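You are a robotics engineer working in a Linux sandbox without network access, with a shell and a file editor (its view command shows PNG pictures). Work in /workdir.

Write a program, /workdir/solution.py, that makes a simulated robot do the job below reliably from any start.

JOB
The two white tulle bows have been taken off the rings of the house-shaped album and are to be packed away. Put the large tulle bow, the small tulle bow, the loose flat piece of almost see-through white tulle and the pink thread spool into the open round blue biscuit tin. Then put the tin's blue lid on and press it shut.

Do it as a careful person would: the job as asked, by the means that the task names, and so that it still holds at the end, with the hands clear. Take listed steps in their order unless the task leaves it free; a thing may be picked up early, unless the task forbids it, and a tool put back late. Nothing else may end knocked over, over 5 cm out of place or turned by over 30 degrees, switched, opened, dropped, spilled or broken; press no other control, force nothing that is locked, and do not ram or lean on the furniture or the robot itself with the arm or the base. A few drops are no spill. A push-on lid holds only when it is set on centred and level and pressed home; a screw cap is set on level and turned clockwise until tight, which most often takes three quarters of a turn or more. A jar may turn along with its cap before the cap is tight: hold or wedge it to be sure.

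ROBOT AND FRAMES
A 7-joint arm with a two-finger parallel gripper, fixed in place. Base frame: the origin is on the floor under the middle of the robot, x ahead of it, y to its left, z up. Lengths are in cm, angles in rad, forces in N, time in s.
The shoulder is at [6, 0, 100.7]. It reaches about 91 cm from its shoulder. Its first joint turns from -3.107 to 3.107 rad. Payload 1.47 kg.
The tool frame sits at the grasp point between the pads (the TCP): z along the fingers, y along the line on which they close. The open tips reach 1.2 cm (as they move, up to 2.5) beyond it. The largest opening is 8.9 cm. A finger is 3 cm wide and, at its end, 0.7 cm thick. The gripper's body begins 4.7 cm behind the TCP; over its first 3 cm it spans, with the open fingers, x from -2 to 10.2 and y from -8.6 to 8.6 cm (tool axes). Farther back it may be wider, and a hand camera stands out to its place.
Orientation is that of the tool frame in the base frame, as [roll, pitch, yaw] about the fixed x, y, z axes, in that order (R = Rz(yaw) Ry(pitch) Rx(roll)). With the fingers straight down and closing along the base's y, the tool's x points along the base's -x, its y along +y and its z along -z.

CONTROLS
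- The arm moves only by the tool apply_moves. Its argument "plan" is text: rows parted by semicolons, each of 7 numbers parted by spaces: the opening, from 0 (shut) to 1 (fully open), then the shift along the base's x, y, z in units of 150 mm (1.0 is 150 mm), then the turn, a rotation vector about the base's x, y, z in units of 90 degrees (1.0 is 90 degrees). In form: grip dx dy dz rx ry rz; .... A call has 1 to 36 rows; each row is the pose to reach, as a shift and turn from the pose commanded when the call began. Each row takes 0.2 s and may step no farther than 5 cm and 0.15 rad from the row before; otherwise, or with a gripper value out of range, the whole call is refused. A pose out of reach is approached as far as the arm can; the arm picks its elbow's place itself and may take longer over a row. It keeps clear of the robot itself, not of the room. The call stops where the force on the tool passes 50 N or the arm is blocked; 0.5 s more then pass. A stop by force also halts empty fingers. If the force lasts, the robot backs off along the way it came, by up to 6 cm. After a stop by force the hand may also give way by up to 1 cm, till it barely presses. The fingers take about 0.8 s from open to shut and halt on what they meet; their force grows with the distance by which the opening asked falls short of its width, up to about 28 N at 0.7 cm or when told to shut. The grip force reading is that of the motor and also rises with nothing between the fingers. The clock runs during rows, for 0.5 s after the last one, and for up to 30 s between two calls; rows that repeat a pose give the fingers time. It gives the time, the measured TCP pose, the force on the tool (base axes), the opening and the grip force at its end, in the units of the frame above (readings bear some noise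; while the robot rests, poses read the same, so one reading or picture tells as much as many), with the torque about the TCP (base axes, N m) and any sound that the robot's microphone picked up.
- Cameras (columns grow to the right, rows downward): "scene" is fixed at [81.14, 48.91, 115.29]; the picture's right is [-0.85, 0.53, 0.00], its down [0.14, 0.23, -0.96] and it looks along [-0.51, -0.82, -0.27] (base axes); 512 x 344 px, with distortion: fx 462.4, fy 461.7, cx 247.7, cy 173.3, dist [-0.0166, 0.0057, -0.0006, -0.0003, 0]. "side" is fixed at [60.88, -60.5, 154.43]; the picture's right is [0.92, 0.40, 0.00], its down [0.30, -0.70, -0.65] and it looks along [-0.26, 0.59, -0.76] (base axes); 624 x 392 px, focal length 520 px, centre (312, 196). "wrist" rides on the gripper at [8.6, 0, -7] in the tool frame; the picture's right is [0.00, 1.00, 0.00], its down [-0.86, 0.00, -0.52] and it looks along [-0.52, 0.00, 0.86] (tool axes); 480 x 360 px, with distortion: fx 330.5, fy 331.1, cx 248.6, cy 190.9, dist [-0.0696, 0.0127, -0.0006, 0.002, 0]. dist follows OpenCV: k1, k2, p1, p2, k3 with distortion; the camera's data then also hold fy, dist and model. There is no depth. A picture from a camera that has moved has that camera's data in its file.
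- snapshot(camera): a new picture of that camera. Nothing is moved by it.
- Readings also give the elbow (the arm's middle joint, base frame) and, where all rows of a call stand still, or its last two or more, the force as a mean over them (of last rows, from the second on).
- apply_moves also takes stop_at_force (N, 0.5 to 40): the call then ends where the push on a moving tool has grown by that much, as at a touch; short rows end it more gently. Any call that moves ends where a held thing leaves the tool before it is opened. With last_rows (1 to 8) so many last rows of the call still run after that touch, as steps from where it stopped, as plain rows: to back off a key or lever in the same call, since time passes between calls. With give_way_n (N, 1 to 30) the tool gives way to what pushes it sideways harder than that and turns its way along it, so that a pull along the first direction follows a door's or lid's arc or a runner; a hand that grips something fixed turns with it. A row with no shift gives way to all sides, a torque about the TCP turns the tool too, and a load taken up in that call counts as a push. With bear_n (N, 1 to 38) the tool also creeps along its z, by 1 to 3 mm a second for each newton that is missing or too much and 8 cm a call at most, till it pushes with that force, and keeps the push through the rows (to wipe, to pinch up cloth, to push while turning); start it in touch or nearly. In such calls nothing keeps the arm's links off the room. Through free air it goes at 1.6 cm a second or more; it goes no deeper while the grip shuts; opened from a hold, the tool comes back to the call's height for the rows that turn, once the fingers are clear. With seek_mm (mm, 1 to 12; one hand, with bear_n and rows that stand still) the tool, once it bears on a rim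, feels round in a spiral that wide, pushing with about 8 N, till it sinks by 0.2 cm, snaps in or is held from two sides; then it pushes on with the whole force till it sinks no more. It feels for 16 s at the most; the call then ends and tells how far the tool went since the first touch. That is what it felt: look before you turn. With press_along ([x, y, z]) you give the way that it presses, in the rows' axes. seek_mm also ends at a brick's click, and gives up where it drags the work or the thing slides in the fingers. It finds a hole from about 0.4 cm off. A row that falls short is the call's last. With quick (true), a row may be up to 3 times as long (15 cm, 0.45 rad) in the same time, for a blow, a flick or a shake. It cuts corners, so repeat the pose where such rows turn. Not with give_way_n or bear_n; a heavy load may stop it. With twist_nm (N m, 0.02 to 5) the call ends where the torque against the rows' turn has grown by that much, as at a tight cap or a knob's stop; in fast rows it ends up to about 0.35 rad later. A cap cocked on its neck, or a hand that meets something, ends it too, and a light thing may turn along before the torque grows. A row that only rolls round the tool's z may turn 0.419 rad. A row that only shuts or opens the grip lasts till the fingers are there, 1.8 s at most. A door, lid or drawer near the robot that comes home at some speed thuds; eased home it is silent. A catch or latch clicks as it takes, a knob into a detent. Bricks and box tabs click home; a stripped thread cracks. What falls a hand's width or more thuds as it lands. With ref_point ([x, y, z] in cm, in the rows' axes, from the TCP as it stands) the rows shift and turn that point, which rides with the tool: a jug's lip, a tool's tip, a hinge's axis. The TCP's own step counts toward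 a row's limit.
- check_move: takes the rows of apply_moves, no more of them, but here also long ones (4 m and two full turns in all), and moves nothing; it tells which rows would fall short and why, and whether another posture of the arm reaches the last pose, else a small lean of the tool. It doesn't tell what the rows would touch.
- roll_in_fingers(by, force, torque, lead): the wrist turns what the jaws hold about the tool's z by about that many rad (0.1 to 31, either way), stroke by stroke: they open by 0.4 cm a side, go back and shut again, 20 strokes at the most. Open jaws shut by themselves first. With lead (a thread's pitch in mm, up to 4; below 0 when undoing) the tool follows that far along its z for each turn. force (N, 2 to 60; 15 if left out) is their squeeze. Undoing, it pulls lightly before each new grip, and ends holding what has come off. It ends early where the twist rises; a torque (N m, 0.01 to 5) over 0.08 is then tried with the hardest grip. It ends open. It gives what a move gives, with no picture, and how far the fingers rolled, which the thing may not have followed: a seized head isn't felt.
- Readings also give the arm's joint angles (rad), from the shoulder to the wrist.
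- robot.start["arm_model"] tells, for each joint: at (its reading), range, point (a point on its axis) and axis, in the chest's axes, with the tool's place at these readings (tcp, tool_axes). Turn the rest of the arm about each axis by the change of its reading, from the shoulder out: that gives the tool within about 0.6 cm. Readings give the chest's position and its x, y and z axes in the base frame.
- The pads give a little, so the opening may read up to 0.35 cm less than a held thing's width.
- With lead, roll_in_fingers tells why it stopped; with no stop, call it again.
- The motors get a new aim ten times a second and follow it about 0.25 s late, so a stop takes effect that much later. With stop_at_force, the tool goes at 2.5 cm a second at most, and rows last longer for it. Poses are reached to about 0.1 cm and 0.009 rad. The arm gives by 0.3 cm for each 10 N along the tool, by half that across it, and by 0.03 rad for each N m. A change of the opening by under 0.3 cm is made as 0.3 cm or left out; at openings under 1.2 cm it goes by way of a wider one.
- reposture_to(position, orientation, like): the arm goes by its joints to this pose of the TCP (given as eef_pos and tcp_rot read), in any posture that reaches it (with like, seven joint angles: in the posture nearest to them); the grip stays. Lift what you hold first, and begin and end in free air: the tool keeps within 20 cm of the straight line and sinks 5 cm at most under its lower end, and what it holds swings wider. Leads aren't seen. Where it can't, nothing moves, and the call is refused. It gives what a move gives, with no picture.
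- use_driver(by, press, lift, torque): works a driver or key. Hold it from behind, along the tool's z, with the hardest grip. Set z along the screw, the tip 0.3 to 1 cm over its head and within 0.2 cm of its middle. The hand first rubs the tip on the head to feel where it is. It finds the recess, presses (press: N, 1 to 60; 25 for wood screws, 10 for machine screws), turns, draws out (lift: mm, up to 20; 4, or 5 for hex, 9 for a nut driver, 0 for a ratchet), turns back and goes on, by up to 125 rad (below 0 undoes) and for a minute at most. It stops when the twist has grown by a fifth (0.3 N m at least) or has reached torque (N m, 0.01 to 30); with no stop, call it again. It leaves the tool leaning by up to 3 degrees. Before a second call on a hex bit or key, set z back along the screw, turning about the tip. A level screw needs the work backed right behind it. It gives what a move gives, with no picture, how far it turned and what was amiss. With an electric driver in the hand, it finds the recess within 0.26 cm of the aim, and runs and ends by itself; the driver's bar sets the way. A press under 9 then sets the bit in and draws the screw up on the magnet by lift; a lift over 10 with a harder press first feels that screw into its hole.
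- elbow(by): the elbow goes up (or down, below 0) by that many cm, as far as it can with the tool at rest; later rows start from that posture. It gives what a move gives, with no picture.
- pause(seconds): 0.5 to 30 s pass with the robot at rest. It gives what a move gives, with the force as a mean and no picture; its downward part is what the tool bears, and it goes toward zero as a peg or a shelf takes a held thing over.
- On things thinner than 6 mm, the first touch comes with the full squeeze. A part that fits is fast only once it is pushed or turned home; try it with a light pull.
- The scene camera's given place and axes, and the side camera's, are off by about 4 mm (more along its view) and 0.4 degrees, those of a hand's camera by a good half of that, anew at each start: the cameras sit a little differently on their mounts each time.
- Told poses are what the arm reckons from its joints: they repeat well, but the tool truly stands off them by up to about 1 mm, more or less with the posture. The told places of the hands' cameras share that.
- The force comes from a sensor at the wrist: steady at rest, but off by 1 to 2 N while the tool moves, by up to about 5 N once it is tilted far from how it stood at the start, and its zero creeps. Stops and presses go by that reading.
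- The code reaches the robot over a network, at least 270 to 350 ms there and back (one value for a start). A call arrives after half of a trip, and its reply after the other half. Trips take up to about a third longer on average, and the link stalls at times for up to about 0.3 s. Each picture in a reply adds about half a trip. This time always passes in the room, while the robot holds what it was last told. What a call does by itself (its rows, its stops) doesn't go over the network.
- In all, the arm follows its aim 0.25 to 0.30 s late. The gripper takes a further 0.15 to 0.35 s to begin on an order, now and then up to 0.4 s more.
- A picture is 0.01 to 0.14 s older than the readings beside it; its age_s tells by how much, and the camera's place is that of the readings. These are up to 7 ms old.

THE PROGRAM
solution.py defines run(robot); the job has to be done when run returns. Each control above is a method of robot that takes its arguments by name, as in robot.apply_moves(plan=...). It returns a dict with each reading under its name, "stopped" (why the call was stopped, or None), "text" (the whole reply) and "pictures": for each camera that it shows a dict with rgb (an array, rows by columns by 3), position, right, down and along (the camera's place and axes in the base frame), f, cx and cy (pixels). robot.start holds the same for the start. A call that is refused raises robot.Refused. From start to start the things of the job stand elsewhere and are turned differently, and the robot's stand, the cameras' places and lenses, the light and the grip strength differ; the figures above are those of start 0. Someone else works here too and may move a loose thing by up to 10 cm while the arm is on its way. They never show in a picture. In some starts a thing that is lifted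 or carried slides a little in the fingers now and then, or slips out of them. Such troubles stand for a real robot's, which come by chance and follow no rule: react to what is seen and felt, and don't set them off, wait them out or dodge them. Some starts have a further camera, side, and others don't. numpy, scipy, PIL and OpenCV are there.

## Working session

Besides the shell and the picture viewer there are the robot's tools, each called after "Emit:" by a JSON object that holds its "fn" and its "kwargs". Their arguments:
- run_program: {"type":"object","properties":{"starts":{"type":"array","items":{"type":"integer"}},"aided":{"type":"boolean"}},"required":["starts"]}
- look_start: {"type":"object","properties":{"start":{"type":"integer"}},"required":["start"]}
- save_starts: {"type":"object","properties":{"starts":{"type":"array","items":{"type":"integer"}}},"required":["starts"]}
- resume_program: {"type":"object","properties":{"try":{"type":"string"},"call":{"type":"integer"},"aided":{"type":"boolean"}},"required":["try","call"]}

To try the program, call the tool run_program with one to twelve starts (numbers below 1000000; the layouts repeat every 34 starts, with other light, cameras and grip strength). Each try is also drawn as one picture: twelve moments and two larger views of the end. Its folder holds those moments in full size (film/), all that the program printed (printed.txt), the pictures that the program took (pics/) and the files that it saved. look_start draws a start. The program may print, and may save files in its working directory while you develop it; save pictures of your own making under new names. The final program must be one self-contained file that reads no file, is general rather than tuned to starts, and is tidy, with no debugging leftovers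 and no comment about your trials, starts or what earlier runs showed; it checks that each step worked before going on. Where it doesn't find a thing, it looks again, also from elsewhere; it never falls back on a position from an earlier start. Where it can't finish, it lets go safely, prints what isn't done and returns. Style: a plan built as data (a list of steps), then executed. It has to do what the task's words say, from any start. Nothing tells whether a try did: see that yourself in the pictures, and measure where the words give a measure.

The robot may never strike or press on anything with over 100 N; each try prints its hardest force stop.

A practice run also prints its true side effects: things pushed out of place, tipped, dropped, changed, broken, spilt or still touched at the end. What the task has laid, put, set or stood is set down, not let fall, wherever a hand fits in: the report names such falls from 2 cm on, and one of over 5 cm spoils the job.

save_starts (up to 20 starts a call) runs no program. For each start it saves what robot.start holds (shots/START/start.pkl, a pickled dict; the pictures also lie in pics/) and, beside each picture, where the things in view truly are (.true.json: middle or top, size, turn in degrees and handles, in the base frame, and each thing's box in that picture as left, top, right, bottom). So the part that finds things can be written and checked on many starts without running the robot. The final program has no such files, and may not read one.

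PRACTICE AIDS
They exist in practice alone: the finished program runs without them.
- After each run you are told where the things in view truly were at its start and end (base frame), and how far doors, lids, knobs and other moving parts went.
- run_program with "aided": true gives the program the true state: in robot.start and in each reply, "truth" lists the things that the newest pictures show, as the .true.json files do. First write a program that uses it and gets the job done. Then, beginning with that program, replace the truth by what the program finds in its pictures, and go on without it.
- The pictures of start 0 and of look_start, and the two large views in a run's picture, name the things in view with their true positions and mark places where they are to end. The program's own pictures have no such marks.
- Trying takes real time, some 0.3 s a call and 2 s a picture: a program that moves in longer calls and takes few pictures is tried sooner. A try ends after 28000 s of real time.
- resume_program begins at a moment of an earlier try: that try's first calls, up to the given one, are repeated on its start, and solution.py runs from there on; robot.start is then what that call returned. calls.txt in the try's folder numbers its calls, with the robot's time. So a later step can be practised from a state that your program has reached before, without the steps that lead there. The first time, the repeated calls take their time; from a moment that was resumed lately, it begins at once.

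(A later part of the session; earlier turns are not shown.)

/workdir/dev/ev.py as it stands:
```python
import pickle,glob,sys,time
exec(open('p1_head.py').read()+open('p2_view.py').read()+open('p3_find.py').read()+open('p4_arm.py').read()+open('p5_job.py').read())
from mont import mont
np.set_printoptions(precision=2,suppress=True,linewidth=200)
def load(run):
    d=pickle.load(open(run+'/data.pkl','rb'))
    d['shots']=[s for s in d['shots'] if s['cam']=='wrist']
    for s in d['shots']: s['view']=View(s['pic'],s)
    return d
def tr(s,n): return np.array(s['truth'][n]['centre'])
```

Emit:
{"fn": "run_program", "kwargs": {"starts": [400,401,402,403,404,405,406,407,408,409,410,411]}}

```text
start 400: the program ran to its end; ended at 684 s after 402 calls; force stops 0; side effects: none; picture: runs/024_start400/film.png
truly, at the start (base frame, cm): tulle piece middle [40.4, -0.3, 76.3], its own corners [[35.8, 5.1, 76.0], [36.6, -5.6, 76.0], [44.8, -5.6, 76.0], [44.0, 5.1, 76.0]], 100% lying open; biscuit tin middle [25.2, 6.9, 78.5], turned 22.0 degrees; thread spool middle [31.7, 51.1, 78.1], turned -153.0 degrees; large tulle bow middle [51.4, 12.0, 77.2], its own corners [[53.1, 6.4, 77.7], [49.1, 12.9, 76.4], [54.1, 15.5, 77.3], [52.6, 17.7, 78.1]], 49% lying open; small tulle bow middle [56.0, 28.8, 76.7], its own corners [[57.9, 30.8, 79.1], [58.2, 28.7, 78.8], [57.6, 26.4, 78.4], [57.3, 32.0, 78.7]], 35% lying open; lid middle [40.0, 38.0, 77.7], turned -90.0 degrees
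truly, at the end (base frame, cm): tulle piece middle [40.4, -0.3, 76.3], its own corners [[35.8, 5.1, 76.0], [36.6, -5.6, 76.0], [44.8, -5.6, 76.0], [44.0, 5.1, 76.0]], 100% lying open; biscuit tin middle [25.2, 6.9, 78.5], turned 22.0 degrees; thread spool middle [31.7, 51.1, 78.1], turned -153.0 degrees; large tulle bow middle [51.4, 12.0, 77.2], its own corners [[53.1, 6.4, 77.7], [49.1, 12.9, 76.4], [54.1, 15.5, 77.3], [52.6, 17.7, 78.1]], 49% lying open; small tulle bow middle [56.0, 28.8, 76.7], its own corners [[57.9, 30.8, 79.1], [58.2, 28.7, 78.8], [57.6, 26.4, 78.4], [57.3, 32.0, 78.7]], 35% lying open; large tulle bow knot middle [60.3, -18.0, 95.4], turned to 0.0 degrees (shut 0.0, open 188.0); lid middle [40.0, 38.0, 77.7], turned -90.0 degrees
truly, parts that move: large tulle bow knot turns from 0 (shut) to 188 (open) degrees: 0 at the start, 0 to 0 on the way, 0 at the end; album cover turns from 0 (shut) to 255 (open) degrees: 24.8 at the start, 24.8 to 24.8 on the way, 24.8 at the end; small tulle bow knot turns from 0 (shut) to 188 (open) degrees: 0 at the start, 0 to 0 on the way, 0 at the end; striped album page turns from 0 (shut) to 255 (open) degrees: 9.2 at the start, 9.2 to 9.2 on the way, 9.2 at the end; flowered album page turns from 0 (shut) to 255 (open) degrees: 9.6 at the start, 9.6 to 9.6 on the way, 9.6 at the end; dotted album page turns from 0 (shut) to 255 (open) degrees: 2.8 at the start, 2.8 to 2.8 on the way, 2.8 at the end
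Setback (find the things): the tulle piece is not to be seen
Setback (find the things): the tulle piece is not to be seen
Setback (find the things): the tulle piece is not to be seen
Setback (find the things): the tulle piece is not to be seen
Setback (find the things): the tulle piece is not to be seen
Setback (find the things): the tulle piece is not to be seen
Not done: find the things; put the large tulle bow into the tin; put the small tulle bow into the tin; put the tulle piece into the tin; put the thread spool into the tin; put the lid on; press the lid shut; take the hand clear.

start 401: the program ran to its end; ended at 260 s after 138 calls; force stops 0; side effects: none; picture: runs/024_start401/film.png
truly, at the start (base frame, cm): tulle piece middle [40.4, -0.3, 76.3], its own corners [[35.8, 5.1, 76.0], [36.6, -5.6, 76.0], [44.8, -5.6, 76.0], [44.0, 5.1, 76.0]], 100% lying open; biscuit tin middle [41.3, 13.5, 78.5], turned -172.0 degrees; thread spool middle [20.5, 26.4, 78.1], turned -42.0 degrees; large tulle bow middle [51.3, 12.0, 77.2], its own corners [[53.1, 6.4, 77.7], [49.1, 12.9, 76.4], [54.1, 15.5, 77.3], [52.6, 17.7, 78.1]], 51% lying open; small tulle bow middle [56.0, 28.8, 76.7], its own corners [[57.9, 30.8, 79.1], [58.2, 28.7, 78.8], [57.6, 26.4, 78.4], [57.3, 32.0, 78.7]], 35% lying open; lid middle [40.0, 38.0, 77.7], turned -90.0 degrees; window frame middle [50.4, 55.5, 76.1], turned -93.0 degrees; card tag middle [71.3, 25.6, 76.1], turned -86.0 degrees
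truly, at the end (base frame, cm): tulle piece middle [43.3, 13.2, 78.0], its own corners [[44.3, 19.2, 76.4], [38.2, 13.9, 77.1], [41.8, 7.2, 79.2], [47.7, 14.1, 80.8]], 73% lying open; biscuit tin middle [41.3, 13.5, 78.5], turned -172.0 degrees; thread spool middle [40.3, 16.6, 78.5], turned -83.0 degrees; large tulle bow middle [41.3, 10.0, 77.2], its own corners [[37.8, 8.9, 80.8], [43.3, 11.2, 76.4], [44.4, 8.5, 78.6], [45.5, 9.5, 79.7]], 38% lying open; small tulle bow middle [38.0, 14.4, 78.2], its own corners [[39.7, 12.2, 79.6], [38.9, 13.7, 80.8], [37.3, 13.4, 80.7], [39.4, 11.4, 77.4]], 21% lying open; lid middle [41.3, 13.5, 81.3], turned -119.0 degrees; large tulle bow knot middle [60.3, -18.0, 95.4], turned to 0.0 degrees (shut 0.0, open 188.0); card tag middle [70.8, 18.0, 76.1], turned -92.0 degrees; card tag middle [71.2, 10.5, 76.1], turned -87.0 degrees; card tag middle [71.3, 25.6, 76.1], turned -86.0 degrees; card tag middle [61.6, -17.6, 82.5], turned -100.0 degrees; album cover middle [57.9, -22.0, 86.0], turned to 24.8 degrees (shut 0.0, open 255.0); striped album page middle [61.0, -22.0, 84.7], turned to 9.2 degrees (shut 0.0, open 255.0); small tulle bow knot middle [58.8, -26.6, 95.4], turned to 0.0 degrees (shut 0.0, open 188.0); flowered album page middle [61.5, -22.5, 85.0], turned to 9.6 degrees (shut 0.0, open 255.0)
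truly, parts that move: large tulle bow knot turns from 0 (shut) to 188 (open) degrees: 0 at the start, 0 to 0 on the way, 0 at the end; album cover turns from 0 (shut) to 255 (open) degrees: 24.8 at the start, 24.8 to 24.8 on the way, 24.8 at the end; small tulle bow knot turns from 0 (shut) to 188 (open) degrees: 0 at the start, 0 to 0 on the way, 0 at the end; striped album page turns from 0 (shut) to 255 (open) degrees: 9.2 at the start, 9.2 to 9.2 on the way, 9.2 at the end; flowered album page turns from 0 (shut) to 255 (open) degrees: 9.6 at the start, 9.6 to 9.6 on the way, 9.6 at the end; dotted album page turns from 0 (shut) to 255 (open) degrees: 2.8 at the start, 2.8 to 2.8 on the way, 2.8 at the end; desk lamp switch turns from -12 (shut) to 12 (open) degrees: 12 at the start, 12 to 12 on the way, 12 at the end
Done: both bows, the tulle and the spool are in the tin, and its lid is pressed shut.

start 402: the program ran to its end; ended at 260 s after 135 calls; force stops 0; side effects: none; picture: runs/024_start402/film.png
truly, at the start (base frame, cm): tulle piece middle [40.4, 4.7, 76.3], its own corners [[35.8, 10.1, 76.0], [36.6, -0.6, 76.0], [44.8, -0.6, 76.0], [44.0, 10.1, 76.0]], 100% lying open; biscuit tin middle [41.6, 22.8, 78.5], turned -172.0 degrees; thread spool middle [31.5, 11.4, 78.1], turned 126.0 degrees; large tulle bow middle [51.4, 17.0, 77.2], its own corners [[53.1, 11.4, 77.7], [49.1, 17.9, 76.4], [54.1, 20.5, 77.3], [52.6, 22.7, 78.1]], 49% lying open; small tulle bow middle [56.0, 33.8, 76.7], its own corners [[57.9, 35.8, 79.1], [58.2, 33.7, 78.8], [57.6, 31.4, 78.4], [57.3, 37.0, 78.7]], 35% lying open; lid middle [40.0, 43.0, 77.7], turned -90.0 degrees
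truly, at the end (base frame, cm): tulle piece middle [41.3, 23.4, 77.6], its own corners [[42.9, 29.0, 76.5], [35.8, 25.1, 76.4], [38.4, 18.1, 79.6], [46.7, 22.3, 78.7]], 85% lying open; biscuit tin middle [41.6, 22.8, 78.5], turned -172.0 degrees; thread spool middle [39.8, 25.7, 78.6], turned 134.0 degrees; large tulle bow middle [43.5, 18.8, 77.4], its own corners [[40.0, 18.1, 80.9], [45.0, 20.5, 76.4], [46.1, 18.9, 79.9], [45.4, 20.5, 81.1]], 34% lying open; small tulle bow middle [40.8, 22.5, 76.9], its own corners [[43.7, 20.5, 77.5], [42.6, 20.2, 78.0], [41.0, 19.5, 78.4], [44.9, 24.1, 77.7]], 42% lying open; lid middle [41.6, 22.8, 81.3], turned -111.0 degrees; card tag middle [70.8, 23.0, 76.1], turned -92.0 degrees; card tag middle [71.2, 15.5, 76.1], turned -87.0 degrees; card tag middle [71.3, 30.6, 76.1], turned -86.0 degrees; desk lamp head middle [82.8, 25.7, 114.1], turned to 0.0 degrees (shut 0.0, open 50.0)
truly, parts that move: album cover turns from 0 (shut) to 255 (open) degrees: 24.8 at the start, 24.8 to 24.8 on the way, 24.8 at the end; striped album page turns from 0 (shut) to 255 (open) degrees: 9.2 at the start, 9.2 to 9.2 on the way, 9.2 at the end; flowered album page turns from 0 (shut) to 255 (open) degrees: 9.6 at the start, 9.6 to 9.6 on the way, 9.6 at the end; small tulle bow knot turns from 0 (shut) to 188 (open) degrees: 0 at the start, 0 to 0 on the way, 0 at the end; dotted album page turns from 0 (shut) to 255 (open) degrees: 2.8 at the start, 2.8 to 2.8 on the way, 2.8 at the end; large tulle bow knot turns from 0 (shut) to 188 (open) degrees: 0 at the start, 0 to 0 on the way, 0 at the end; desk lamp head turns from 0 (shut) to 50 (open) degrees: 0 at the start, 0 to 0 on the way, 0 at the end
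Done: both bows, the tulle and the spool are in the tin, and its lid is pressed shut.

start 403: the program ran to its end; ended at 259 s after 144 calls; force stops 0; side effects: none; picture: runs/024_start403/film.png
truly, at the start (base frame, cm): tulle piece middle [45.4, -5.3, 76.3], its own corners [[40.8, 0.1, 76.0], [41.6, -10.6, 76.0], [49.8, -10.6, 76.0], [49.0, 0.1, 76.0]], 100% lying open; biscuit tin middle [30.5, 9.3, 78.5], turned -95.0 degrees; thread spool middle [29.7, 35.3, 78.1], turned -149.0 degrees; large tulle bow middle [56.4, 7.0, 77.2], its own corners [[58.1, 1.4, 77.7], [54.1, 7.9, 76.4], [59.1, 10.5, 77.3], [57.6, 12.7, 78.1]], 49% lying open; small tulle bow middle [61.0, 23.9, 76.7], its own corners [[62.9, 25.8, 79.1], [63.2, 23.7, 78.8], [62.6, 21.4, 78.4], [62.3, 27.0, 78.7]], 35% lying open; lid middle [45.0, 33.0, 77.7], turned -90.0 degrees
truly, at the end (base frame, cm): tulle piece middle [28.8, 9.3, 77.0], its own corners [[26.5, 14.3, 77.9], [24.1, 8.2, 76.7], [30.0, 2.9, 76.9], [33.2, 12.3, 78.0]], 87% lying open; biscuit tin middle [30.5, 9.4, 78.5], turned -95.0 degrees; thread spool middle [29.2, 12.2, 78.6], turned 174.0 degrees; large tulle bow middle [34.4, 7.0, 77.1], its own corners [[30.6, 3.9, 79.1], [35.0, 9.2, 76.4], [36.6, 8.2, 79.8], [35.8, 9.4, 81.0]], 39% lying open; small tulle bow middle [33.3, 13.0, 77.5], its own corners [[32.5, 10.0, 76.8], [30.6, 13.5, 76.6], [30.5, 13.9, 76.4], [34.4, 9.5, 77.3]], 25% lying open; lid middle [30.5, 9.4, 81.2], turned -111.0 degrees
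truly, parts that move: album cover turns from 0 (shut) to 255 (open) degrees: 24.8 at the start, 24.8 to 24.8 on the way, 24.8 at the end; striped album page turns from 0 (shut) to 255 (open) degrees: 9.2 at the start, 9.2 to 9.2 on the way, 9.2 at the end; flowered album page turns from 0 (shut) to 255 (open) degrees: 9.6 at the start, 9.6 to 9.6 on the way, 9.6 at the end; dotted album page turns from 0 (shut) to 255 (open) degrees: 2.8 at the start, 2.8 to 2.8 on the way, 2.8 at the end; striped photo flap turns from 0 (shut) to 165 (open) degrees: 0 at the start, 0 to 0 on the way, 0 at the end; large tulle bow knot turns from 0 (shut) to 188 (open) degrees: 0 at the start, 0 to 0 on the way, 0 at the end; desk lamp head turns from 0 (shut) to 50 (open) degrees: 0 at the start, 0 to 0 on the way, 0 at the end
Done: both bows, the tulle and the spool are in the tin, and its lid is pressed shut.

start 404: the program ran to its end; ended at 248 s after 136 calls; force stops 0; side effects: none; picture: runs/024_start404/film.png
truly, at the start (base frame, cm): tulle piece middle [45.4, 4.7, 76.3], its own corners [[40.8, 10.1, 76.0], [41.6, -0.6, 76.0], [49.8, -0.6, 76.0], [49.0, 10.1, 76.0]], 100% lying open; biscuit tin middle [41.1, 19.8, 78.5], turned -66.0 degrees; thread spool middle [28.6, 37.5, 78.1], turned 12.0 degrees; large tulle bow middle [56.4, 17.0, 77.2], its own corners [[58.1, 11.4, 77.7], [54.1, 17.9, 76.4], [59.1, 20.5, 77.3], [57.6, 22.7, 78.1]], 49% lying open; small tulle bow middle [61.0, 33.9, 76.7], its own corners [[62.9, 35.8, 79.1], [63.2, 33.7, 78.8], [62.6, 31.4, 78.4], [62.3, 37.0, 78.7]], 35% lying open; lid middle [45.0, 43.0, 77.7], turned -90.0 degrees; window frame middle [55.4, 60.5, 76.1], turned -93.0 degrees; card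 tag middle [76.3, 30.6, 76.1], turned -86.0 degrees; card tag middle [75.8, 23.0, 76.1], turned -92.0 degrees
truly, at the end (base frame, cm): tulle piece middle [40.7, 19.9, 77.8], its own corners [[42.2, 25.9, 76.6], [35.7, 20.9, 79.5], [40.8, 14.5, 80.9], [43.9, 18.0, 77.5]], 66% lying open; biscuit tin middle [41.2, 19.9, 78.5], turned -66.0 degrees; thread spool middle [39.5, 23.2, 78.7], turned -17.0 degrees; large tulle bow middle [42.8, 16.6, 77.1], its own corners [[38.3, 14.5, 79.7], [42.8, 18.5, 77.0], [46.2, 16.4, 79.2], [46.0, 19.5, 79.0]], 47% lying open; small tulle bow middle [36.3, 18.4, 77.8], its own corners [[39.0, 17.8, 78.3], [38.6, 18.9, 78.7], [38.0, 18.1, 79.7], [39.1, 18.1, 78.3]], 19% lying open; lid middle [41.2, 19.9, 81.2], turned -109.0 degrees; card tag middle [75.8, 23.0, 76.1], turned -92.0 degrees; card tag middle [76.2, 15.5, 76.1], turned -87.0 degrees; card tag middle [76.3, 30.6, 76.1], turned -86.0 degrees
truly, parts that move: album cover turns from 0 (shut) to 255 (open) degrees: 24.8 at the start, 24.8 to 24.8 on the way, 24.8 at the end; striped album page turns from 0 (shut) to 255 (open) degrees: 9.2 at the start, 9.2 to 9.2 on the way, 9.2 at the end; flowered album page turns from 0 (shut) to 255 (open) degrees: 9.6 at the start, 9.6 to 9.6 on the way, 9.6 at the end; dotted album page turns from 0 (shut) to 255 (open) degrees: 2.8 at the start, 2.8 to 2.8 on the way, 2.8 at the end; large tulle bow knot turns from 0 (shut) to 188 (open) degrees: 0 at the start, 0 to 0 on the way, 0 at the end; small tulle bow knot turns from 0 (shut) to 188 (open) degrees: 0 at the start, 0 to 0 on the way, 0 at the end; desk lamp head turns from 0 (shut) to 50 (open) degrees: 0 at the start, 0 to 0 on the way, 0 at the end
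Done: both bows, the tulle and the spool are in the tin, and its lid is pressed shut.

start 405: the program ran to its end; ended at 250 s after 137 calls; force stops 0; side effects: none; picture: runs/024_start405/film.png
truly, at the start (base frame, cm): tulle piece middle [40.4, -5.3, 76.3], its own corners [[35.8, 0.1, 76.0], [36.6, -10.6, 76.0], [44.8, -10.6, 76.0], [44.0, 0.1, 76.0]], 100% lying open; biscuit tin middle [35.3, 15.7, 78.5], turned -83.0 degrees; thread spool middle [27.7, 2.1, 78.1], turned 104.0 degrees; large tulle bow middle [51.4, 7.0, 77.2], its own corners [[53.1, 1.4, 77.7], [49.1, 7.9, 76.4], [54.1, 10.5, 77.3], [52.6, 12.7, 78.1]], 49% lying open; small tulle bow middle [56.0, 23.8, 76.7], its own corners [[57.9, 25.8, 79.1], [58.2, 23.7, 78.8], [57.6, 21.4, 78.4], [57.3, 27.0, 78.7]], 35% lying open; large tulle bow knot middle [60.3, -23.0, 95.4], turned to 0.0 degrees (shut 0.0, open 188.0); album cover middle [57.9, -27.0, 86.0], turned to 24.8 degrees (shut 0.0, open 255.0); striped album page middle [61.0, -27.0, 84.7], turned to 9.2 degrees (shut 0.0, open 255.0); flowered album page middle [61.5, -27.5, 85.0], turned to 9.6 degrees (shut 0.0, open 255.0); card tag middle [61.6, -22.6, 82.5], turned -100.0 degrees; dotted album page middle [63.3, -27.7, 85.0], turned to 2.8 degrees (shut 0.0, open 255.0); mini album middle [63.1, -27.8, 86.6], turned -90.0 degrees; craft mat top [65.0, -27.5, 76.1], turned -90.0 degrees
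truly, at the end (base frame, cm): tulle piece middle [34.8, 16.4, 77.6], its own corners [[32.7, 21.4, 78.0], [30.1, 15.0, 78.4], [36.1, 10.6, 78.7], [38.3, 18.6, 80.5]], 72% lying open; biscuit tin middle [35.3, 15.7, 78.5], turned -83.0 degrees; thread spool middle [33.8, 18.5, 78.8], turned 128.0 degrees; large tulle bow middle [38.3, 13.1, 77.3], its own corners [[36.7, 10.7, 80.9], [38.4, 15.6, 76.4], [41.0, 13.6, 79.8], [40.0, 16.6, 80.3]], 40% lying open; small tulle bow middle [34.7, 19.2, 76.8], its own corners [[37.4, 16.8, 76.8], [35.0, 16.3, 76.5], [31.9, 17.2, 76.4], [37.7, 17.5, 78.5]], 33% lying open; lid middle [35.4, 15.7, 81.2], turned -107.0 degrees; card tag middle [70.8, 13.0, 76.1], turned -92.0 degrees; card tag middle [71.3, 20.6, 76.1], turned -86.0 degrees
truly, parts that move: large tulle bow knot turns from 0 (shut) to 188 (open) degrees: 0 at the start, 0 to 0 on the way, 0 at the end; album cover turns from 0 (shut) to 255 (open) degrees: 24.8 at the start, 24.8 to 24.8 on the way, 24.8 at the end; striped album page turns from 0 (shut) to 255 (open) degrees: 9.2 at the start, 9.2 to 9.2 on the way, 9.2 at the end; flowered album page turns from 0 (shut) to 255 (open) degrees: 9.6 at the start, 9.6 to 9.6 on the way, 9.6 at the end; dotted album page turns from 0 (shut) to 255 (open) degrees: 2.8 at the start, 2.8 to 2.8 on the way, 2.8 at the end; desk lamp head turns from 0 (shut) to 50 (open) degrees: 0 at the start, 0 to 0 on the way, 0 at the end; small tulle bow knot turns from 0 (shut) to 188 (open) degrees: 0 at the start, 0 to 0 on the way, 0 at the end; desk lamp arm turns from 0 (shut) to 55 (open) degrees: -0 at the start, -0 to -0 on the way, -0 at the end
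Done: both bows, the tulle and the spool are in the tin, and its lid is pressed shut.

start 406: the program ran to its end; ended at 247 s after 135 calls; force stops 0; side effects: none; picture: runs/024_start406/film.png
truly, at the start (base frame, cm): tulle piece middle [45.4, -5.3, 76.3], its own corners [[40.8, 0.1, 76.0], [41.6, -10.6, 76.0], [49.8, -10.6, 76.0], [49.0, 0.1, 76.0]], 100% lying open; biscuit tin middle [44.1, 10.6, 78.5], turned 79.0 degrees; thread spool middle [26.8, 23.7, 78.1], turned 63.0 degrees; large tulle bow middle [56.3, 7.0, 77.2], its own corners [[58.1, 1.4, 77.7], [54.1, 7.9, 76.4], [59.1, 10.5, 77.3], [57.6, 12.7, 78.1]], 51% lying open; small tulle bow middle [61.0, 23.8, 76.7], its own corners [[62.9, 25.7, 79.1], [63.2, 23.7, 78.8], [62.6, 21.4, 78.4], [62.3, 27.0, 78.7]], 35% lying open; large tulle bow knot middle [65.3, -23.0, 95.4], turned to 0.0 degrees (shut 0.0, open 188.0)
truly, at the end (base frame, cm): tulle piece middle [43.2, 11.1, 77.8], its own corners [[40.9, 5.7, 80.0], [47.4, 11.4, 81.1], [44.2, 16.4, 76.4], [38.3, 11.7, 76.6]], 65% lying open; biscuit tin middle [44.0, 10.6, 78.5], turned 79.0 degrees; thread spool middle [42.9, 14.2, 78.6], turned 27.0 degrees; large tulle bow middle [46.4, 6.2, 78.4], its own corners [[41.3, 5.7, 79.6], [47.1, 7.6, 76.8], [49.8, 8.0, 80.2], [49.8, 9.8, 80.6]], 30% lying open; small tulle bow middle [47.9, 12.4, 77.2], its own corners [[45.9, 10.0, 77.7], [46.0, 14.8, 76.5], [45.5, 13.7, 76.6], [47.6, 8.8, 77.0]], 26% lying open; lid middle [44.0, 10.6, 81.3], turned -116.0 degrees; large tulle bow knot middle [65.3, -23.0, 95.4], turned to 0.0 degrees (shut 0.0, open 188.0); card tag middle [75.8, 13.0, 76.1], turned -92.0 degrees; card tag middle [76.2, 5.5, 76.1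], turned -87.0 degrees; card tag middle [76.3, 20.6, 76.1], turned -86.0 degrees; card tag middle [66.6, -22.6, 82.5], turned -100.0 degrees
truly, parts that move: large tulle bow knot turns from 0 (shut) to 188 (open) degrees: 0 at the start, 0 to 0 on the way, 0 at the end; album cover turns from 0 (shut) to 255 (open) degrees: 24.8 at the start, 24.8 to 24.8 on the way, 24.8 at the end; striped album page turns from 0 (shut) to 255 (open) degrees: 9.2 at the start, 9.2 to 9.2 on the way, 9.2 at the end; dotted album page turns from 0 (shut) to 255 (open) degrees: 2.8 at the start, 2.8 to 2.8 on the way, 2.8 at the end; flowered album page turns from 0 (shut) to 255 (open) degrees: 9.6 at the start, 9.6 to 9.6 on the way, 9.6 at the end; desk lamp head turns from 0 (shut) to 50 (open) degrees: 0 at the start, 0 to 0 on the way, 0 at the end; punch lever turns from 0 (shut) to 32 (open) degrees: -0 at the start, -0 to -0 on the way, -0 at the end
Done: both bows, the tulle and the spool are in the tin, and its lid is pressed shut.

start 407: the program ran to its end; ended at 320 s after 179 calls; force stops 0; side effects: none; picture: runs/024_start407/film.png
truly, at the start (base frame, cm): tulle piece middle [40.4, -5.3, 76.3], its own corners [[35.8, 0.1, 76.0], [36.6, -10.6, 76.0], [44.8, -10.6, 76.0], [44.0, 0.1, 76.0]], 100% lying open; biscuit tin middle [38.8, 8.2, 78.5], turned 91.0 degrees; thread spool middle [26.5, 3.1, 78.1], turned 30.0 degrees; large tulle bow middle [51.4, 7.0, 77.2], its own corners [[53.1, 1.4, 77.7], [49.1, 7.9, 76.4], [54.1, 10.5, 77.3], [52.6, 12.7, 78.1]], 49% lying open; small tulle bow middle [56.0, 23.8, 76.7], its own corners [[57.9, 25.8, 79.1], [58.2, 23.7, 78.8], [57.6, 21.4, 78.4], [57.3, 27.0, 78.7]], 35%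 lying open; lid middle [40.0, 33.0, 77.7], turned -90.0 degrees
truly, at the end (base frame, cm): tulle piece middle [38.4, 8.2, 78.2], its own corners [[38.7, 14.7, 77.8], [32.8, 7.2, 78.0], [38.1, 1.9, 79.9], [43.0, 8.8, 81.0]], 83% lying open; biscuit tin middle [38.8, 8.2, 78.5], turned 91.0 degrees; thread spool middle [37.9, 11.6, 78.8], turned 55.0 degrees; large tulle bow middle [39.3, 4.7, 77.1], its own corners [[34.5, 3.8, 79.0], [38.7, 6.9, 76.9], [42.9, 4.1, 78.7], [43.0, 5.2, 80.3]], 44% lying open; small tulle bow middle [38.2, 10.8, 76.8], its own corners [[41.4, 8.4, 77.0], [37.1, 7.7, 76.4], [35.8, 8.1, 76.7], [41.7, 9.3, 78.6]], 38% lying open; lid middle [38.8, 8.2, 81.3], turned -120.0 degrees; large tulle bow knot middle [60.3, -23.0, 95.4], turned to 0.0 degrees (shut 0.0, open 188.0); card tag middle [70.8, 13.0, 76.1], turned -92.0 degrees; card tag middle [71.2, 5.5, 76.1], turned -87.0 degrees; card tag middle [61.6, -22.6, 82.5], turned -100.0 degrees; album cover middle [57.9, -27.0, 86.0], turned to 24.8 degrees (shut 0.0, open 255.0); card tag middle [71.3, 20.6, 76.1], turned -86.0 degrees
truly, parts that move: large tulle bow knot turns from 0 (shut) to 188 (open) degrees: 0 at the start, 0 to 0 on the way, 0 at the end; small tulle bow knot turns from 0 (shut) to 188 (open) degrees: 0 at the start, 0 to 0 on the way, 0 at the end; album cover turns from 0 (shut) to 255 (open) degrees: 24.8 at the start, 24.8 to 24.8 on the way, 24.8 at the end; striped album page turns from 0 (shut) to 255 (open) degrees: 9.2 at the start, 9.2 to 9.2 on the way, 9.2 at the end; flowered album page turns from 0 (shut) to 255 (open) degrees: 9.6 at the start, 9.6 to 9.6 on the way, 9.6 at the end; dotted album page turns from 0 (shut) to 255 (open) degrees: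 2.8 at the start, 2.8 to 2.8 on the way, 2.8 at the end; punch lever turns from 0 (shut) to 32 (open) degrees: -0 at the start, -0 to -0 on the way, -0 at the end
Setback (put the lid on): the lid doesn't sit square in the fingers
Setback (put the lid on): stopped in row 5: the held thing left the tool; the commanded pose is now the measured one
Done: both bows, the tulle and the spool are in the tin, and its lid is pressed shut.

start 408: the program ran to its end; ended at 260 s after 135 calls; force stops 0; side effects: none; picture: runs/024_start408/film.png
truly, at the start (base frame, cm): tulle piece middle [35.5, -28.8, 76.3], its own corners [[36.0, -21.6, 76.0], [29.0, -29.9, 76.0], [34.8, -35.7, 76.0], [41.8, -27.5, 76.0]], 100% lying open; biscuit tin middle [44.6, -9.8, 78.5], turned 61.0 degrees; thread spool middle [27.3, -10.6, 78.1], turned -47.0 degrees; large tulle bow middle [51.9, -27.8, 77.2], its own corners [[49.2, -33.0, 77.7], [50.9, -25.6, 76.4], [56.3, -27.3, 77.3], [56.8, -24.7, 78.1]], 49% lying open; small tulle bow middle [67.1, -19.2, 76.7], its own corners [[69.8, -19.2, 79.1], [68.5, -20.8, 78.8], [66.5, -22.0, 78.4], [70.2, -17.9, 78.7]], 35% lying open; lid middle [62.2, -1.4, 77.7], turned -135.0 degrees
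truly, at the end (base frame, cm): tulle piece middle [44.1, -9.2, 78.4], its own corners [[46.6, -4.2, 76.4], [40.5, -5.5, 79.4], [39.8, -13.5, 81.1], [49.0, -10.3, 80.5]], 78% lying open; biscuit tin middle [44.7, -9.8, 78.5], turned 61.0 degrees; thread spool middle [45.9, -6.5, 78.6], turned -38.0 degrees; large tulle bow middle [43.5, -13.3, 77.4], its own corners [[39.0, -11.1, 80.2], [45.6, -12.6, 77.1], [46.3, -15.5, 79.0], [47.5, -14.9, 80.1]], 42% lying open; small tulle bow middle [45.3, -9.0, 76.7], its own corners [[45.1, -12.2, 78.0], [44.5, -11.9, 77.2], [43.3, -11.6, 77.2], [49.3, -10.7, 78.2]], 43% lying open; lid middle [44.7, -9.8, 81.3], turned -149.0 degrees
truly, parts that move: large tulle bow knot turns from 0 (shut) to 188 (open) degrees: 0 at the start, 0 to 0 on the way, 0 at the end; album cover turns from 0 (shut) to 255 (open) degrees: 24.8 at the start, 24.8 to 24.8 on the way, 24.8 at the end; striped album page turns from 0 (shut) to 255 (open) degrees: 9.2 at the start, 9.2 to 9.2 on the way, 9.2 at the end; flowered album page turns from 0 (shut) to 255 (open) degrees: 9.6 at the start, 9.6 to 9.6 on the way, 9.6 at the end; dotted album page turns from 0 (shut) to 255 (open) degrees: 2.8 at the start, 2.8 to 2.8 on the way, 2.8 at the end; desk lamp head turns from 0 (shut) to 50 (open) degrees: 0 at the start, 0 to 0 on the way, 0 at the end
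Done: both bows, the tulle and the spool are in the tin, and its lid is pressed shut.

start 409: the program ran to its end; ended at 240 s after 135 calls; force stops 0; side effects: none; picture: runs/024_start409/film.png
truly, at the start (base frame, cm): tulle piece middle [40.4, -0.3, 76.3], its own corners [[35.8, 5.1, 76.0], [36.6, -5.6, 76.0], [44.8, -5.6, 76.0], [44.0, 5.1, 76.0]], 100% lying open; biscuit tin middle [25.4, 13.7, 78.5], turned 21.0 degrees; thread spool middle [23.3, 32.3, 78.1], turned -77.0 degrees; large tulle bow middle [51.4, 12.0, 77.2], its own corners [[53.1, 6.4, 77.7], [49.1, 12.9, 76.4], [54.1, 15.5, 77.3], [52.6, 17.7, 78.1]], 49% lying open; small tulle bow middle [56.0, 28.8, 76.7], its own corners [[57.9, 30.8, 79.1], [58.2, 28.7, 78.8], [57.6, 26.4, 78.4], [57.3, 32.0, 78.7]], 35% lying open; large tulle bow knot middle [60.3, -18.0, 95.4], turned to 0.0 degrees (shut 0.0, open 188.0); lid middle [40.0, 38.0, 77.7], turned -90.0 degrees; desk lamp head middle [82.8, 20.7, 114.1], turned to 0.0 degrees (shut 0.0, open 50.0)
truly, at the end (base frame, cm): tulle piece middle [26.4, 13.8, 78.2], its own corners [[26.4, 20.0, 78.0], [21.0, 13.3, 79.5], [27.6, 8.8, 81.1], [31.4, 13.8, 78.1]], 78% lying open; biscuit tin middle [25.5, 13.7, 78.5], turned 21.0 degrees; thread spool middle [23.4, 16.8, 78.6], turned -104.0 degrees; large tulle bow middle [29.9, 10.7, 78.5], its own corners [[25.3, 8.4, 77.7], [30.9, 12.0, 76.9], [31.1, 13.9, 80.4], [30.1, 15.4, 80.1]], 25% lying open; small tulle bow middle [24.5, 14.2, 76.8], its own corners [[26.9, 11.7, 77.5], [26.4, 11.5, 76.6], [24.9, 10.8, 77.7], [27.7, 17.5, 77.1]], 46% lying open; lid middle [25.5, 13.7, 81.3], turned -105.0 degrees
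truly, parts that move: large tulle bow knot turns from 0 (shut) to 188 (open) degrees: 0 at the start, 0 to 0 on the way, 0 at the end; desk lamp head turns from 0 (shut) to 50 (open) degrees: 0 at the start, 0 to 0 on the way, 0 at the end; album cover turns from 0 (shut) to 255 (open) degrees: 24.8 at the start, 24.8 to 24.8 on the way, 24.8 at the end; striped album page turns from 0 (shut) to 255 (open) degrees: 9.2 at the start, 9.2 to 9.2 on the way, 9.2 at the end; flowered album page turns from 0 (shut) to 255 (open) degrees: 9.6 at the start, 9.6 to 9.6 on the way, 9.6 at the end; dotted album page turns from 0 (shut) to 255 (open) degrees: 2.8 at the start, 2.8 to 2.8 on the way, 2.8 at the end; punch lever turns from 0 (shut) to 32 (open) degrees: -0 at the start, -0 to -0 on the way, -0 at the end
Done: both bows, the tulle and the spool are in the tin, and its lid is pressed shut.

start 410: the program ran to its end; ended at 251 s after 136 calls; force stops 0; side effects: none; picture: runs/024_start410/film.png
truly, at the start (base frame, cm): tulle piece middle [40.4, -0.3, 76.3], its own corners [[35.8, 5.1, 76.0], [36.6, -5.6, 76.0], [44.8, -5.6, 76.0], [44.0, 5.1, 76.0]], 100% lying open; biscuit tin middle [37.9, 14.2, 78.5], turned -170.0 degrees; thread spool middle [19.6, 40.3, 78.1], turned 71.0 degrees; large tulle bow middle [51.4, 12.0, 77.2], its own corners [[53.1, 6.4, 77.7], [49.1, 12.9, 76.4], [54.1, 15.5, 77.3], [52.6, 17.7, 78.1]], 49% lying open; small tulle bow middle [56.0, 28.8, 76.7], its own corners [[57.9, 30.8, 79.1], [58.2, 28.7, 78.8], [57.6, 26.4, 78.4], [57.3, 32.0, 78.7]], 35% lying open; lid middle [40.0, 38.0, 77.7], turned -90.0 degrees; card tag middle [70.8, 18.0, 76.1], turned -92.0 degrees; card tag middle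 [71.2, 10.5, 76.1], turned -87.0 degrees; card tag middle [71.3, 25.6, 76.1], turned -86.0 degrees; desk lamp head middle [82.8, 20.7, 114.1], turned to 0.0 degrees (shut 0.0, open 50.0); desk caddy middle [83.2, 7.4, 86.5], turned -77.0 degrees; card tag middle [61.6, -17.6, 82.5], turned -100.0 degrees; glue bottle middle [81.7, 2.7, 85.5], turned -77.0 degrees; album cover middle [57.9, -22.0, 86.0], turned to 24.8 degrees (shut 0.0, open 255.0)
truly, at the end (base frame, cm): tulle piece middle [39.3, 14.5, 78.5], its own corners [[39.6, 20.3, 78.1], [34.3, 15.1, 80.0], [39.0, 8.6, 81.1], [44.3, 14.8, 80.3]], 81% lying open; biscuit tin middle [38.0, 14.2, 78.5], turned -170.0 degrees; thread spool middle [36.6, 17.4, 78.6], turned 15.0 degrees; large tulle bow middle [39.5, 10.9, 77.2], its own corners [[36.2, 9.0, 80.2], [40.7, 12.9, 76.4], [42.7, 10.5, 79.2], [42.7, 11.9, 80.7]], 43% lying open; small tulle bow middle [37.0, 14.2, 76.9], its own corners [[36.8, 11.9, 78.3], [36.1, 12.1, 78.6], [36.6, 11.5, 77.2], [40.9, 13.9, 77.7]], 36% lying open; lid middle [38.0, 14.2, 81.3], turned -117.0 degrees; card tag middle [70.8, 18.0, 76.1], turned -92.0 degrees; card tag middle [71.2, 10.5, 76.1], turned -87.0 degrees; card tag middle [71.3, 25.6, 76.1], turned -86.0 degrees; card tag middle [61.6, -17.6, 82.5], turned -100.0 degrees; album cover middle [57.9, -22.0, 86.0], turned to 24.8 degrees (shut 0.0, open 255.0)
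truly, parts that move: desk lamp head turns from 0 (shut) to 50 (open) degrees: 0 at the start, 0 to 0 on the way, 0 at the end; album cover turns from 0 (shut) to 255 (open) degrees: 24.8 at the start, 24.8 to 24.8 on the way, 24.8 at the end; striped album page turns from 0 (shut) to 255 (open) degrees: 9.2 at the start, 9.2 to 9.2 on the way, 9.2 at the end; flowered album page turns from 0 (shut) to 255 (open) degrees: 9.6 at the start, 9.6 to 9.6 on the way, 9.6 at the end; dotted album page turns from 0 (shut) to 255 (open) degrees: 2.8 at the start, 2.8 to 2.8 on the way, 2.8 at the end; striped photo flap turns from 0 (shut) to 165 (open) degrees: 0 at the start, 0 to 0 on the way, 0 at the end; large tulle bow knot turns from 0 (shut) to 188 (open) degrees: 0 at the start, 0 to 0 on the way, 0 at the end; punch lever turns from 0 (shut) to 32 (open) degrees: -0 at the start, -0 to -0 on the way, -0 at the end
Done: both bows, the tulle and the spool are in the tin, and its lid is pressed shut.

start 411: the program ran to its end; ended at 273 s after 155 calls; force stops 0; side effects: none; picture: runs/024_start411/film.png
truly, at the start (base frame, cm): tulle piece middle [45.4, -0.3, 76.3], its own corners [[40.8, 5.1, 76.0], [41.6, -5.6, 76.0], [49.8, -5.6, 76.0], [49.0, 5.1, 76.0]], 100% lying open; biscuit tin middle [31.7, 18.4, 78.5], turned 34.0 degrees; thread spool middle [30.7, 38.7, 78.1], turned 62.0 degrees; large tulle bow middle [56.4, 12.0, 77.2], its own corners [[58.1, 6.4, 77.7], [54.1, 12.9, 76.4], [59.1, 15.5, 77.3], [57.6, 17.7, 78.1]], 49% lying open; small tulle bow middle [61.0, 28.8, 76.7], its own corners [[62.9, 30.7, 79.1], [63.2, 28.7, 78.8], [62.6, 26.4, 78.4], [62.3, 32.0, 78.7]], 35% lying open; lid middle [45.0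, 38.0, 77.7], turned -90.0 degrees; album cover middle [62.9, -22.0, 86.0], turned to 24.8 degrees (shut 0.0, open 255.0); card tag middle [66.6, -17.6, 82.5], turned -100.0 degrees; card tag middle [76.2, 10.5, 76.1], turned -87.0 degrees; card tag middle [75.8, 18.0, 76.1], turned -92.0 degrees; striped album page middle [66.0, -22.0, 84.7], turned to 9.2 degrees (shut 0.0, open 255.0); flowered album page middle [66.5, -22.5, 85.0], turned to 9.6 degrees (shut 0.0, open 255.0); dotted album page middle [68.3, -22.7, 85.0], turned to 2.8 degrees (shut 0.0, open 255.0); mini album middle [68.1, -22.8, 86.6], turned -90.0 degrees; card tag middle [76.3, 25.6, 76.1], turned -86.0 degrees
truly, at the end (base frame, cm): tulle piece middle [30.5, 19.1, 78.0], its own corners [[29.3, 24.4, 77.8], [26.8, 20.1, 81.1], [33.3, 15.3, 81.0], [35.2, 19.8, 78.6]], 63% lying open; biscuit tin middle [31.7, 18.4, 78.5], turned 34.0 degrees; thread spool middle [29.6, 21.2, 78.6], turned 39.0 degrees; large tulle bow middle [34.7, 16.4, 77.2], its own corners [[30.9, 12.1, 78.6], [33.8, 17.6, 77.3], [36.9, 19.9, 76.7], [36.5, 21.3, 78.4]], 46% lying open; small tulle bow middle [28.1, 14.9, 77.5], its own corners [[27.3, 17.3, 79.7], [27.8, 15.1, 80.5], [29.6, 14.7, 80.0], [27.7, 17.7, 78.4]], 23% lying open; lid middle [31.7, 18.4, 81.3], turned -100.0 degrees
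truly, parts that move: album cover turns from 0 (shut) to 255 (open) degrees: 24.8 at the start, 24.8 to 24.8 on the way, 24.8 at the end; striped album page turns from 0 (shut) to 255 (open) degrees: 9.2 at the start, 9.2 to 9.2 on the way, 9.2 at the end; flowered album page turns from 0 (shut) to 255 (open) degrees: 9.6 at the start, 9.6 to 9.6 on the way, 9.6 at the end; dotted album page turns from 0 (shut) to 255 (open) degrees: 2.8 at the start, 2.8 to 2.8 on the way, 2.8 at the end; desk lamp head turns from 0 (shut) to 50 (open) degrees: 0 at the start, 0 to 0 on the way, 0 at the end; large tulle bow knot turns from 0 (shut) to 188 (open) degrees: 0 at the start, 0 to 0 on the way, 0 at the end
Setback (put the lid on): stopped in row 5: the held thing left the tool; the commanded pose is now the measured one
Done: both bows, the tulle and the spool are in the tin, and its lid is pressed shut.
```

```bash
cd /workdir; md5sum solution.py; ls runs/024_start400; ls runs/024_start400/pics | head -30; ls runs/024_start400/pics | wc -l; cat dev/pv.py; cat dev/mk.py; cat dev/t24.py; cat dev/mont.py
```

```text
54bb5bee471a385d68eb95bc83f554a3  solution.py
calls.txt
film
film.png
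pics
printed.txt
solution.py
000_scene.json
000_scene.png
000_side.json
000_side.png
000_wrist.json
000_wrist.png
004_wrist.json
004_wrist.png
006_wrist.json
006_wrist.png
009_wrist.json
009_wrist.png
011_wrist.json
011_wrist.png
013_wrist.json
013_wrist.png
016_wrist.json
016_wrist.png
018_wrist.json
018_wrist.png
020_wrist.json
020_wrist.png
023_wrist.json
023_wrist.png
025_wrist.json
025_wrist.png
028_wrist.json
028_wrist.png
030_wrist.json
030_wrist.png
378
from ev import *
import json
from PIL import Image
def views(run,opening=8.88,only=None):
    out={}
    for f in sorted(glob.glob(run+'/pics/*_wrist.json')):
        if only is not None and int(f.split("/")[-1][:3]) not in only: continue
        j=json.load(open(f)); j['rgb']=np.array(Image.open(f[:-4]+'png').convert('RGB'))
        A=np.array([j['right'],j['down'],j['along']]); C=np.array([[0,1,0],[-.86,0,-.52],[-.52,0,.86]])
        R=Rotation.from_matrix(A.T@np.linalg.inv(C.T))
        n=int(f.split('/')[-1][:3])
        out[n]=View(j,dict(tcp_rot=R.as_euler('xyz'),gripper_width=opening,eef_pos=np.array(j['position'])-R.apply([8.6,0,-7])))
    return out
from pv import *
import os
def truth(layout):
    T={}
    for f in glob.glob(f'/workdir/shots/{layout}/pics/*.true.json'):
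        for t in json.load(open(f))['things']:
            if 'centre' in t: T.setdefault(t['name'],np.array(t['centre']))
    T.setdefault(LID,T[LARGE_BOW]+[-11.4,26,.5]); return T
def early(run):
    """the pictures up to and with the first close look"""
    out={}
    V=views(run)
    for n,v in V.items():
        if n==0: continue
        out[n]=v
        if v.position[2]<100 or len(out)>=24: break
    return out
RUNS={}
for r in sorted(glob.glob('/workdir/runs/*')):
    k=int(r.split('/')[-1][:3]); s=int(r.split('start')[-1])
    if k>=8 and os.path.isdir(r+'/pics'): RUNS.setdefault(s,r)
def hid(T): return [Round(TIN_PROFILE,np.array([*T[TIN][:2],76.])).outline(.3),Round(LID_PROFILE,T[LID]-1.7*UP).outline(.3),Loose(T[SPOOL],0,4.3).outline(.3)]
from mk import *
from multiprocessing import Pool
CASTS=[(1,1,1),(.8,1,1.05),(1.15,1,.8),(1.1,.9,1.15),(.92,1.08,.85)]
def work(a):
    s,run,cast,dim=a; T=truth(s%34); H=hid(T)
    ns=sorted(int(f.split('/')[-1][:3]) for f in glob.glob(run+'/pics/*_wrist.json'))[1:17]
    V=list(views(run,only=ns).values())
    for v in V: v.rgb=np.clip(v.rgb*np.array(cast,np.float32)*dim,0,255)
    g=balance_colours(V[:10])
    for v in V[10:]: v.rgb*=g
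    bad=[]
    for name,f in FINDERS.items():
        h=H if name in CLOTHS else H[:1] if name==SPOOL else ()
        R=[t for t in f(V[:10],polar(.3,25),68,h) if within_reach(t.at)]
        k=[i for i,t in enumerate(R) if gap(t.at,T[name])<2]
        if not k: bad.append(name+' missing')
        elif k[0]>(1 if 'bow' in name else 0): bad.append(f'{name} rank {k[0]}')
        v=min(V[10:],key=lambda v:np.linalg.norm(v.project(T[name])-[248,150]))
        if np.linalg.norm(v.project(T[name])-[248,150])<60 and not [t for t in f([v],T[name],3.5,h) if gap(t.at,T[name])<2]: bad.append(name+' unconfirmed')
    return s,cast,dim,g.round(2).tolist(),bad
if __name__=='__main__':
    J=[(s,r,CASTS[0],1) for s,r in RUNS.items()]
    with Pool(2) as p: R=p.map(work,J,1)
    print(len(R),'sets;',sum(r[3]!=[1,1,1] for r in R[:len(RUNS)]),'of',len(RUNS),'real ones corrected')
    for r in R:
        if r[4] or r[0]==125: print(r)
import cv2,numpy as np,sys
def mont(files,out,cols,scale=1.0,labels=None):
    ims=[cv2.imread(f) if isinstance(f,str) else f for f in files]
    ims=[cv2.resize(i,None,fx=scale,fy=scale,interpolation=cv2.INTER_AREA if scale<1 else cv2.INTER_CUBIC) if scale!=1 else i.copy() for i in ims]
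    h=max(i.shape[0] for i in ims);w=max(i.shape[1] for i in ims)
    rows=(len(ims)+cols-1)//cols
    M=np.zeros((rows*h,cols*w,3),np.uint8)
    for k,i in enumerate(ims):
        if i.ndim==2: i=cv2.cvtColor(i,cv2.COLOR_GRAY2BGR)
        if labels: cv2.putText(i,str(labels[k]),(4,14),0,0.5,(0,255,255),1)
        M[k//cols*h:k//cols*h+i.shape[0],k%cols*w:k%cols*w+i.shape[1]]=i
    cv2.imwrite(out,M)
if __name__=='__main__':
    mont(sys.argv[4:],sys.argv[1],int(sys.argv[2]),float(sys.argv[3]),[f.split('/')[-1][:-4] for f in sys.argv[4:]])
```

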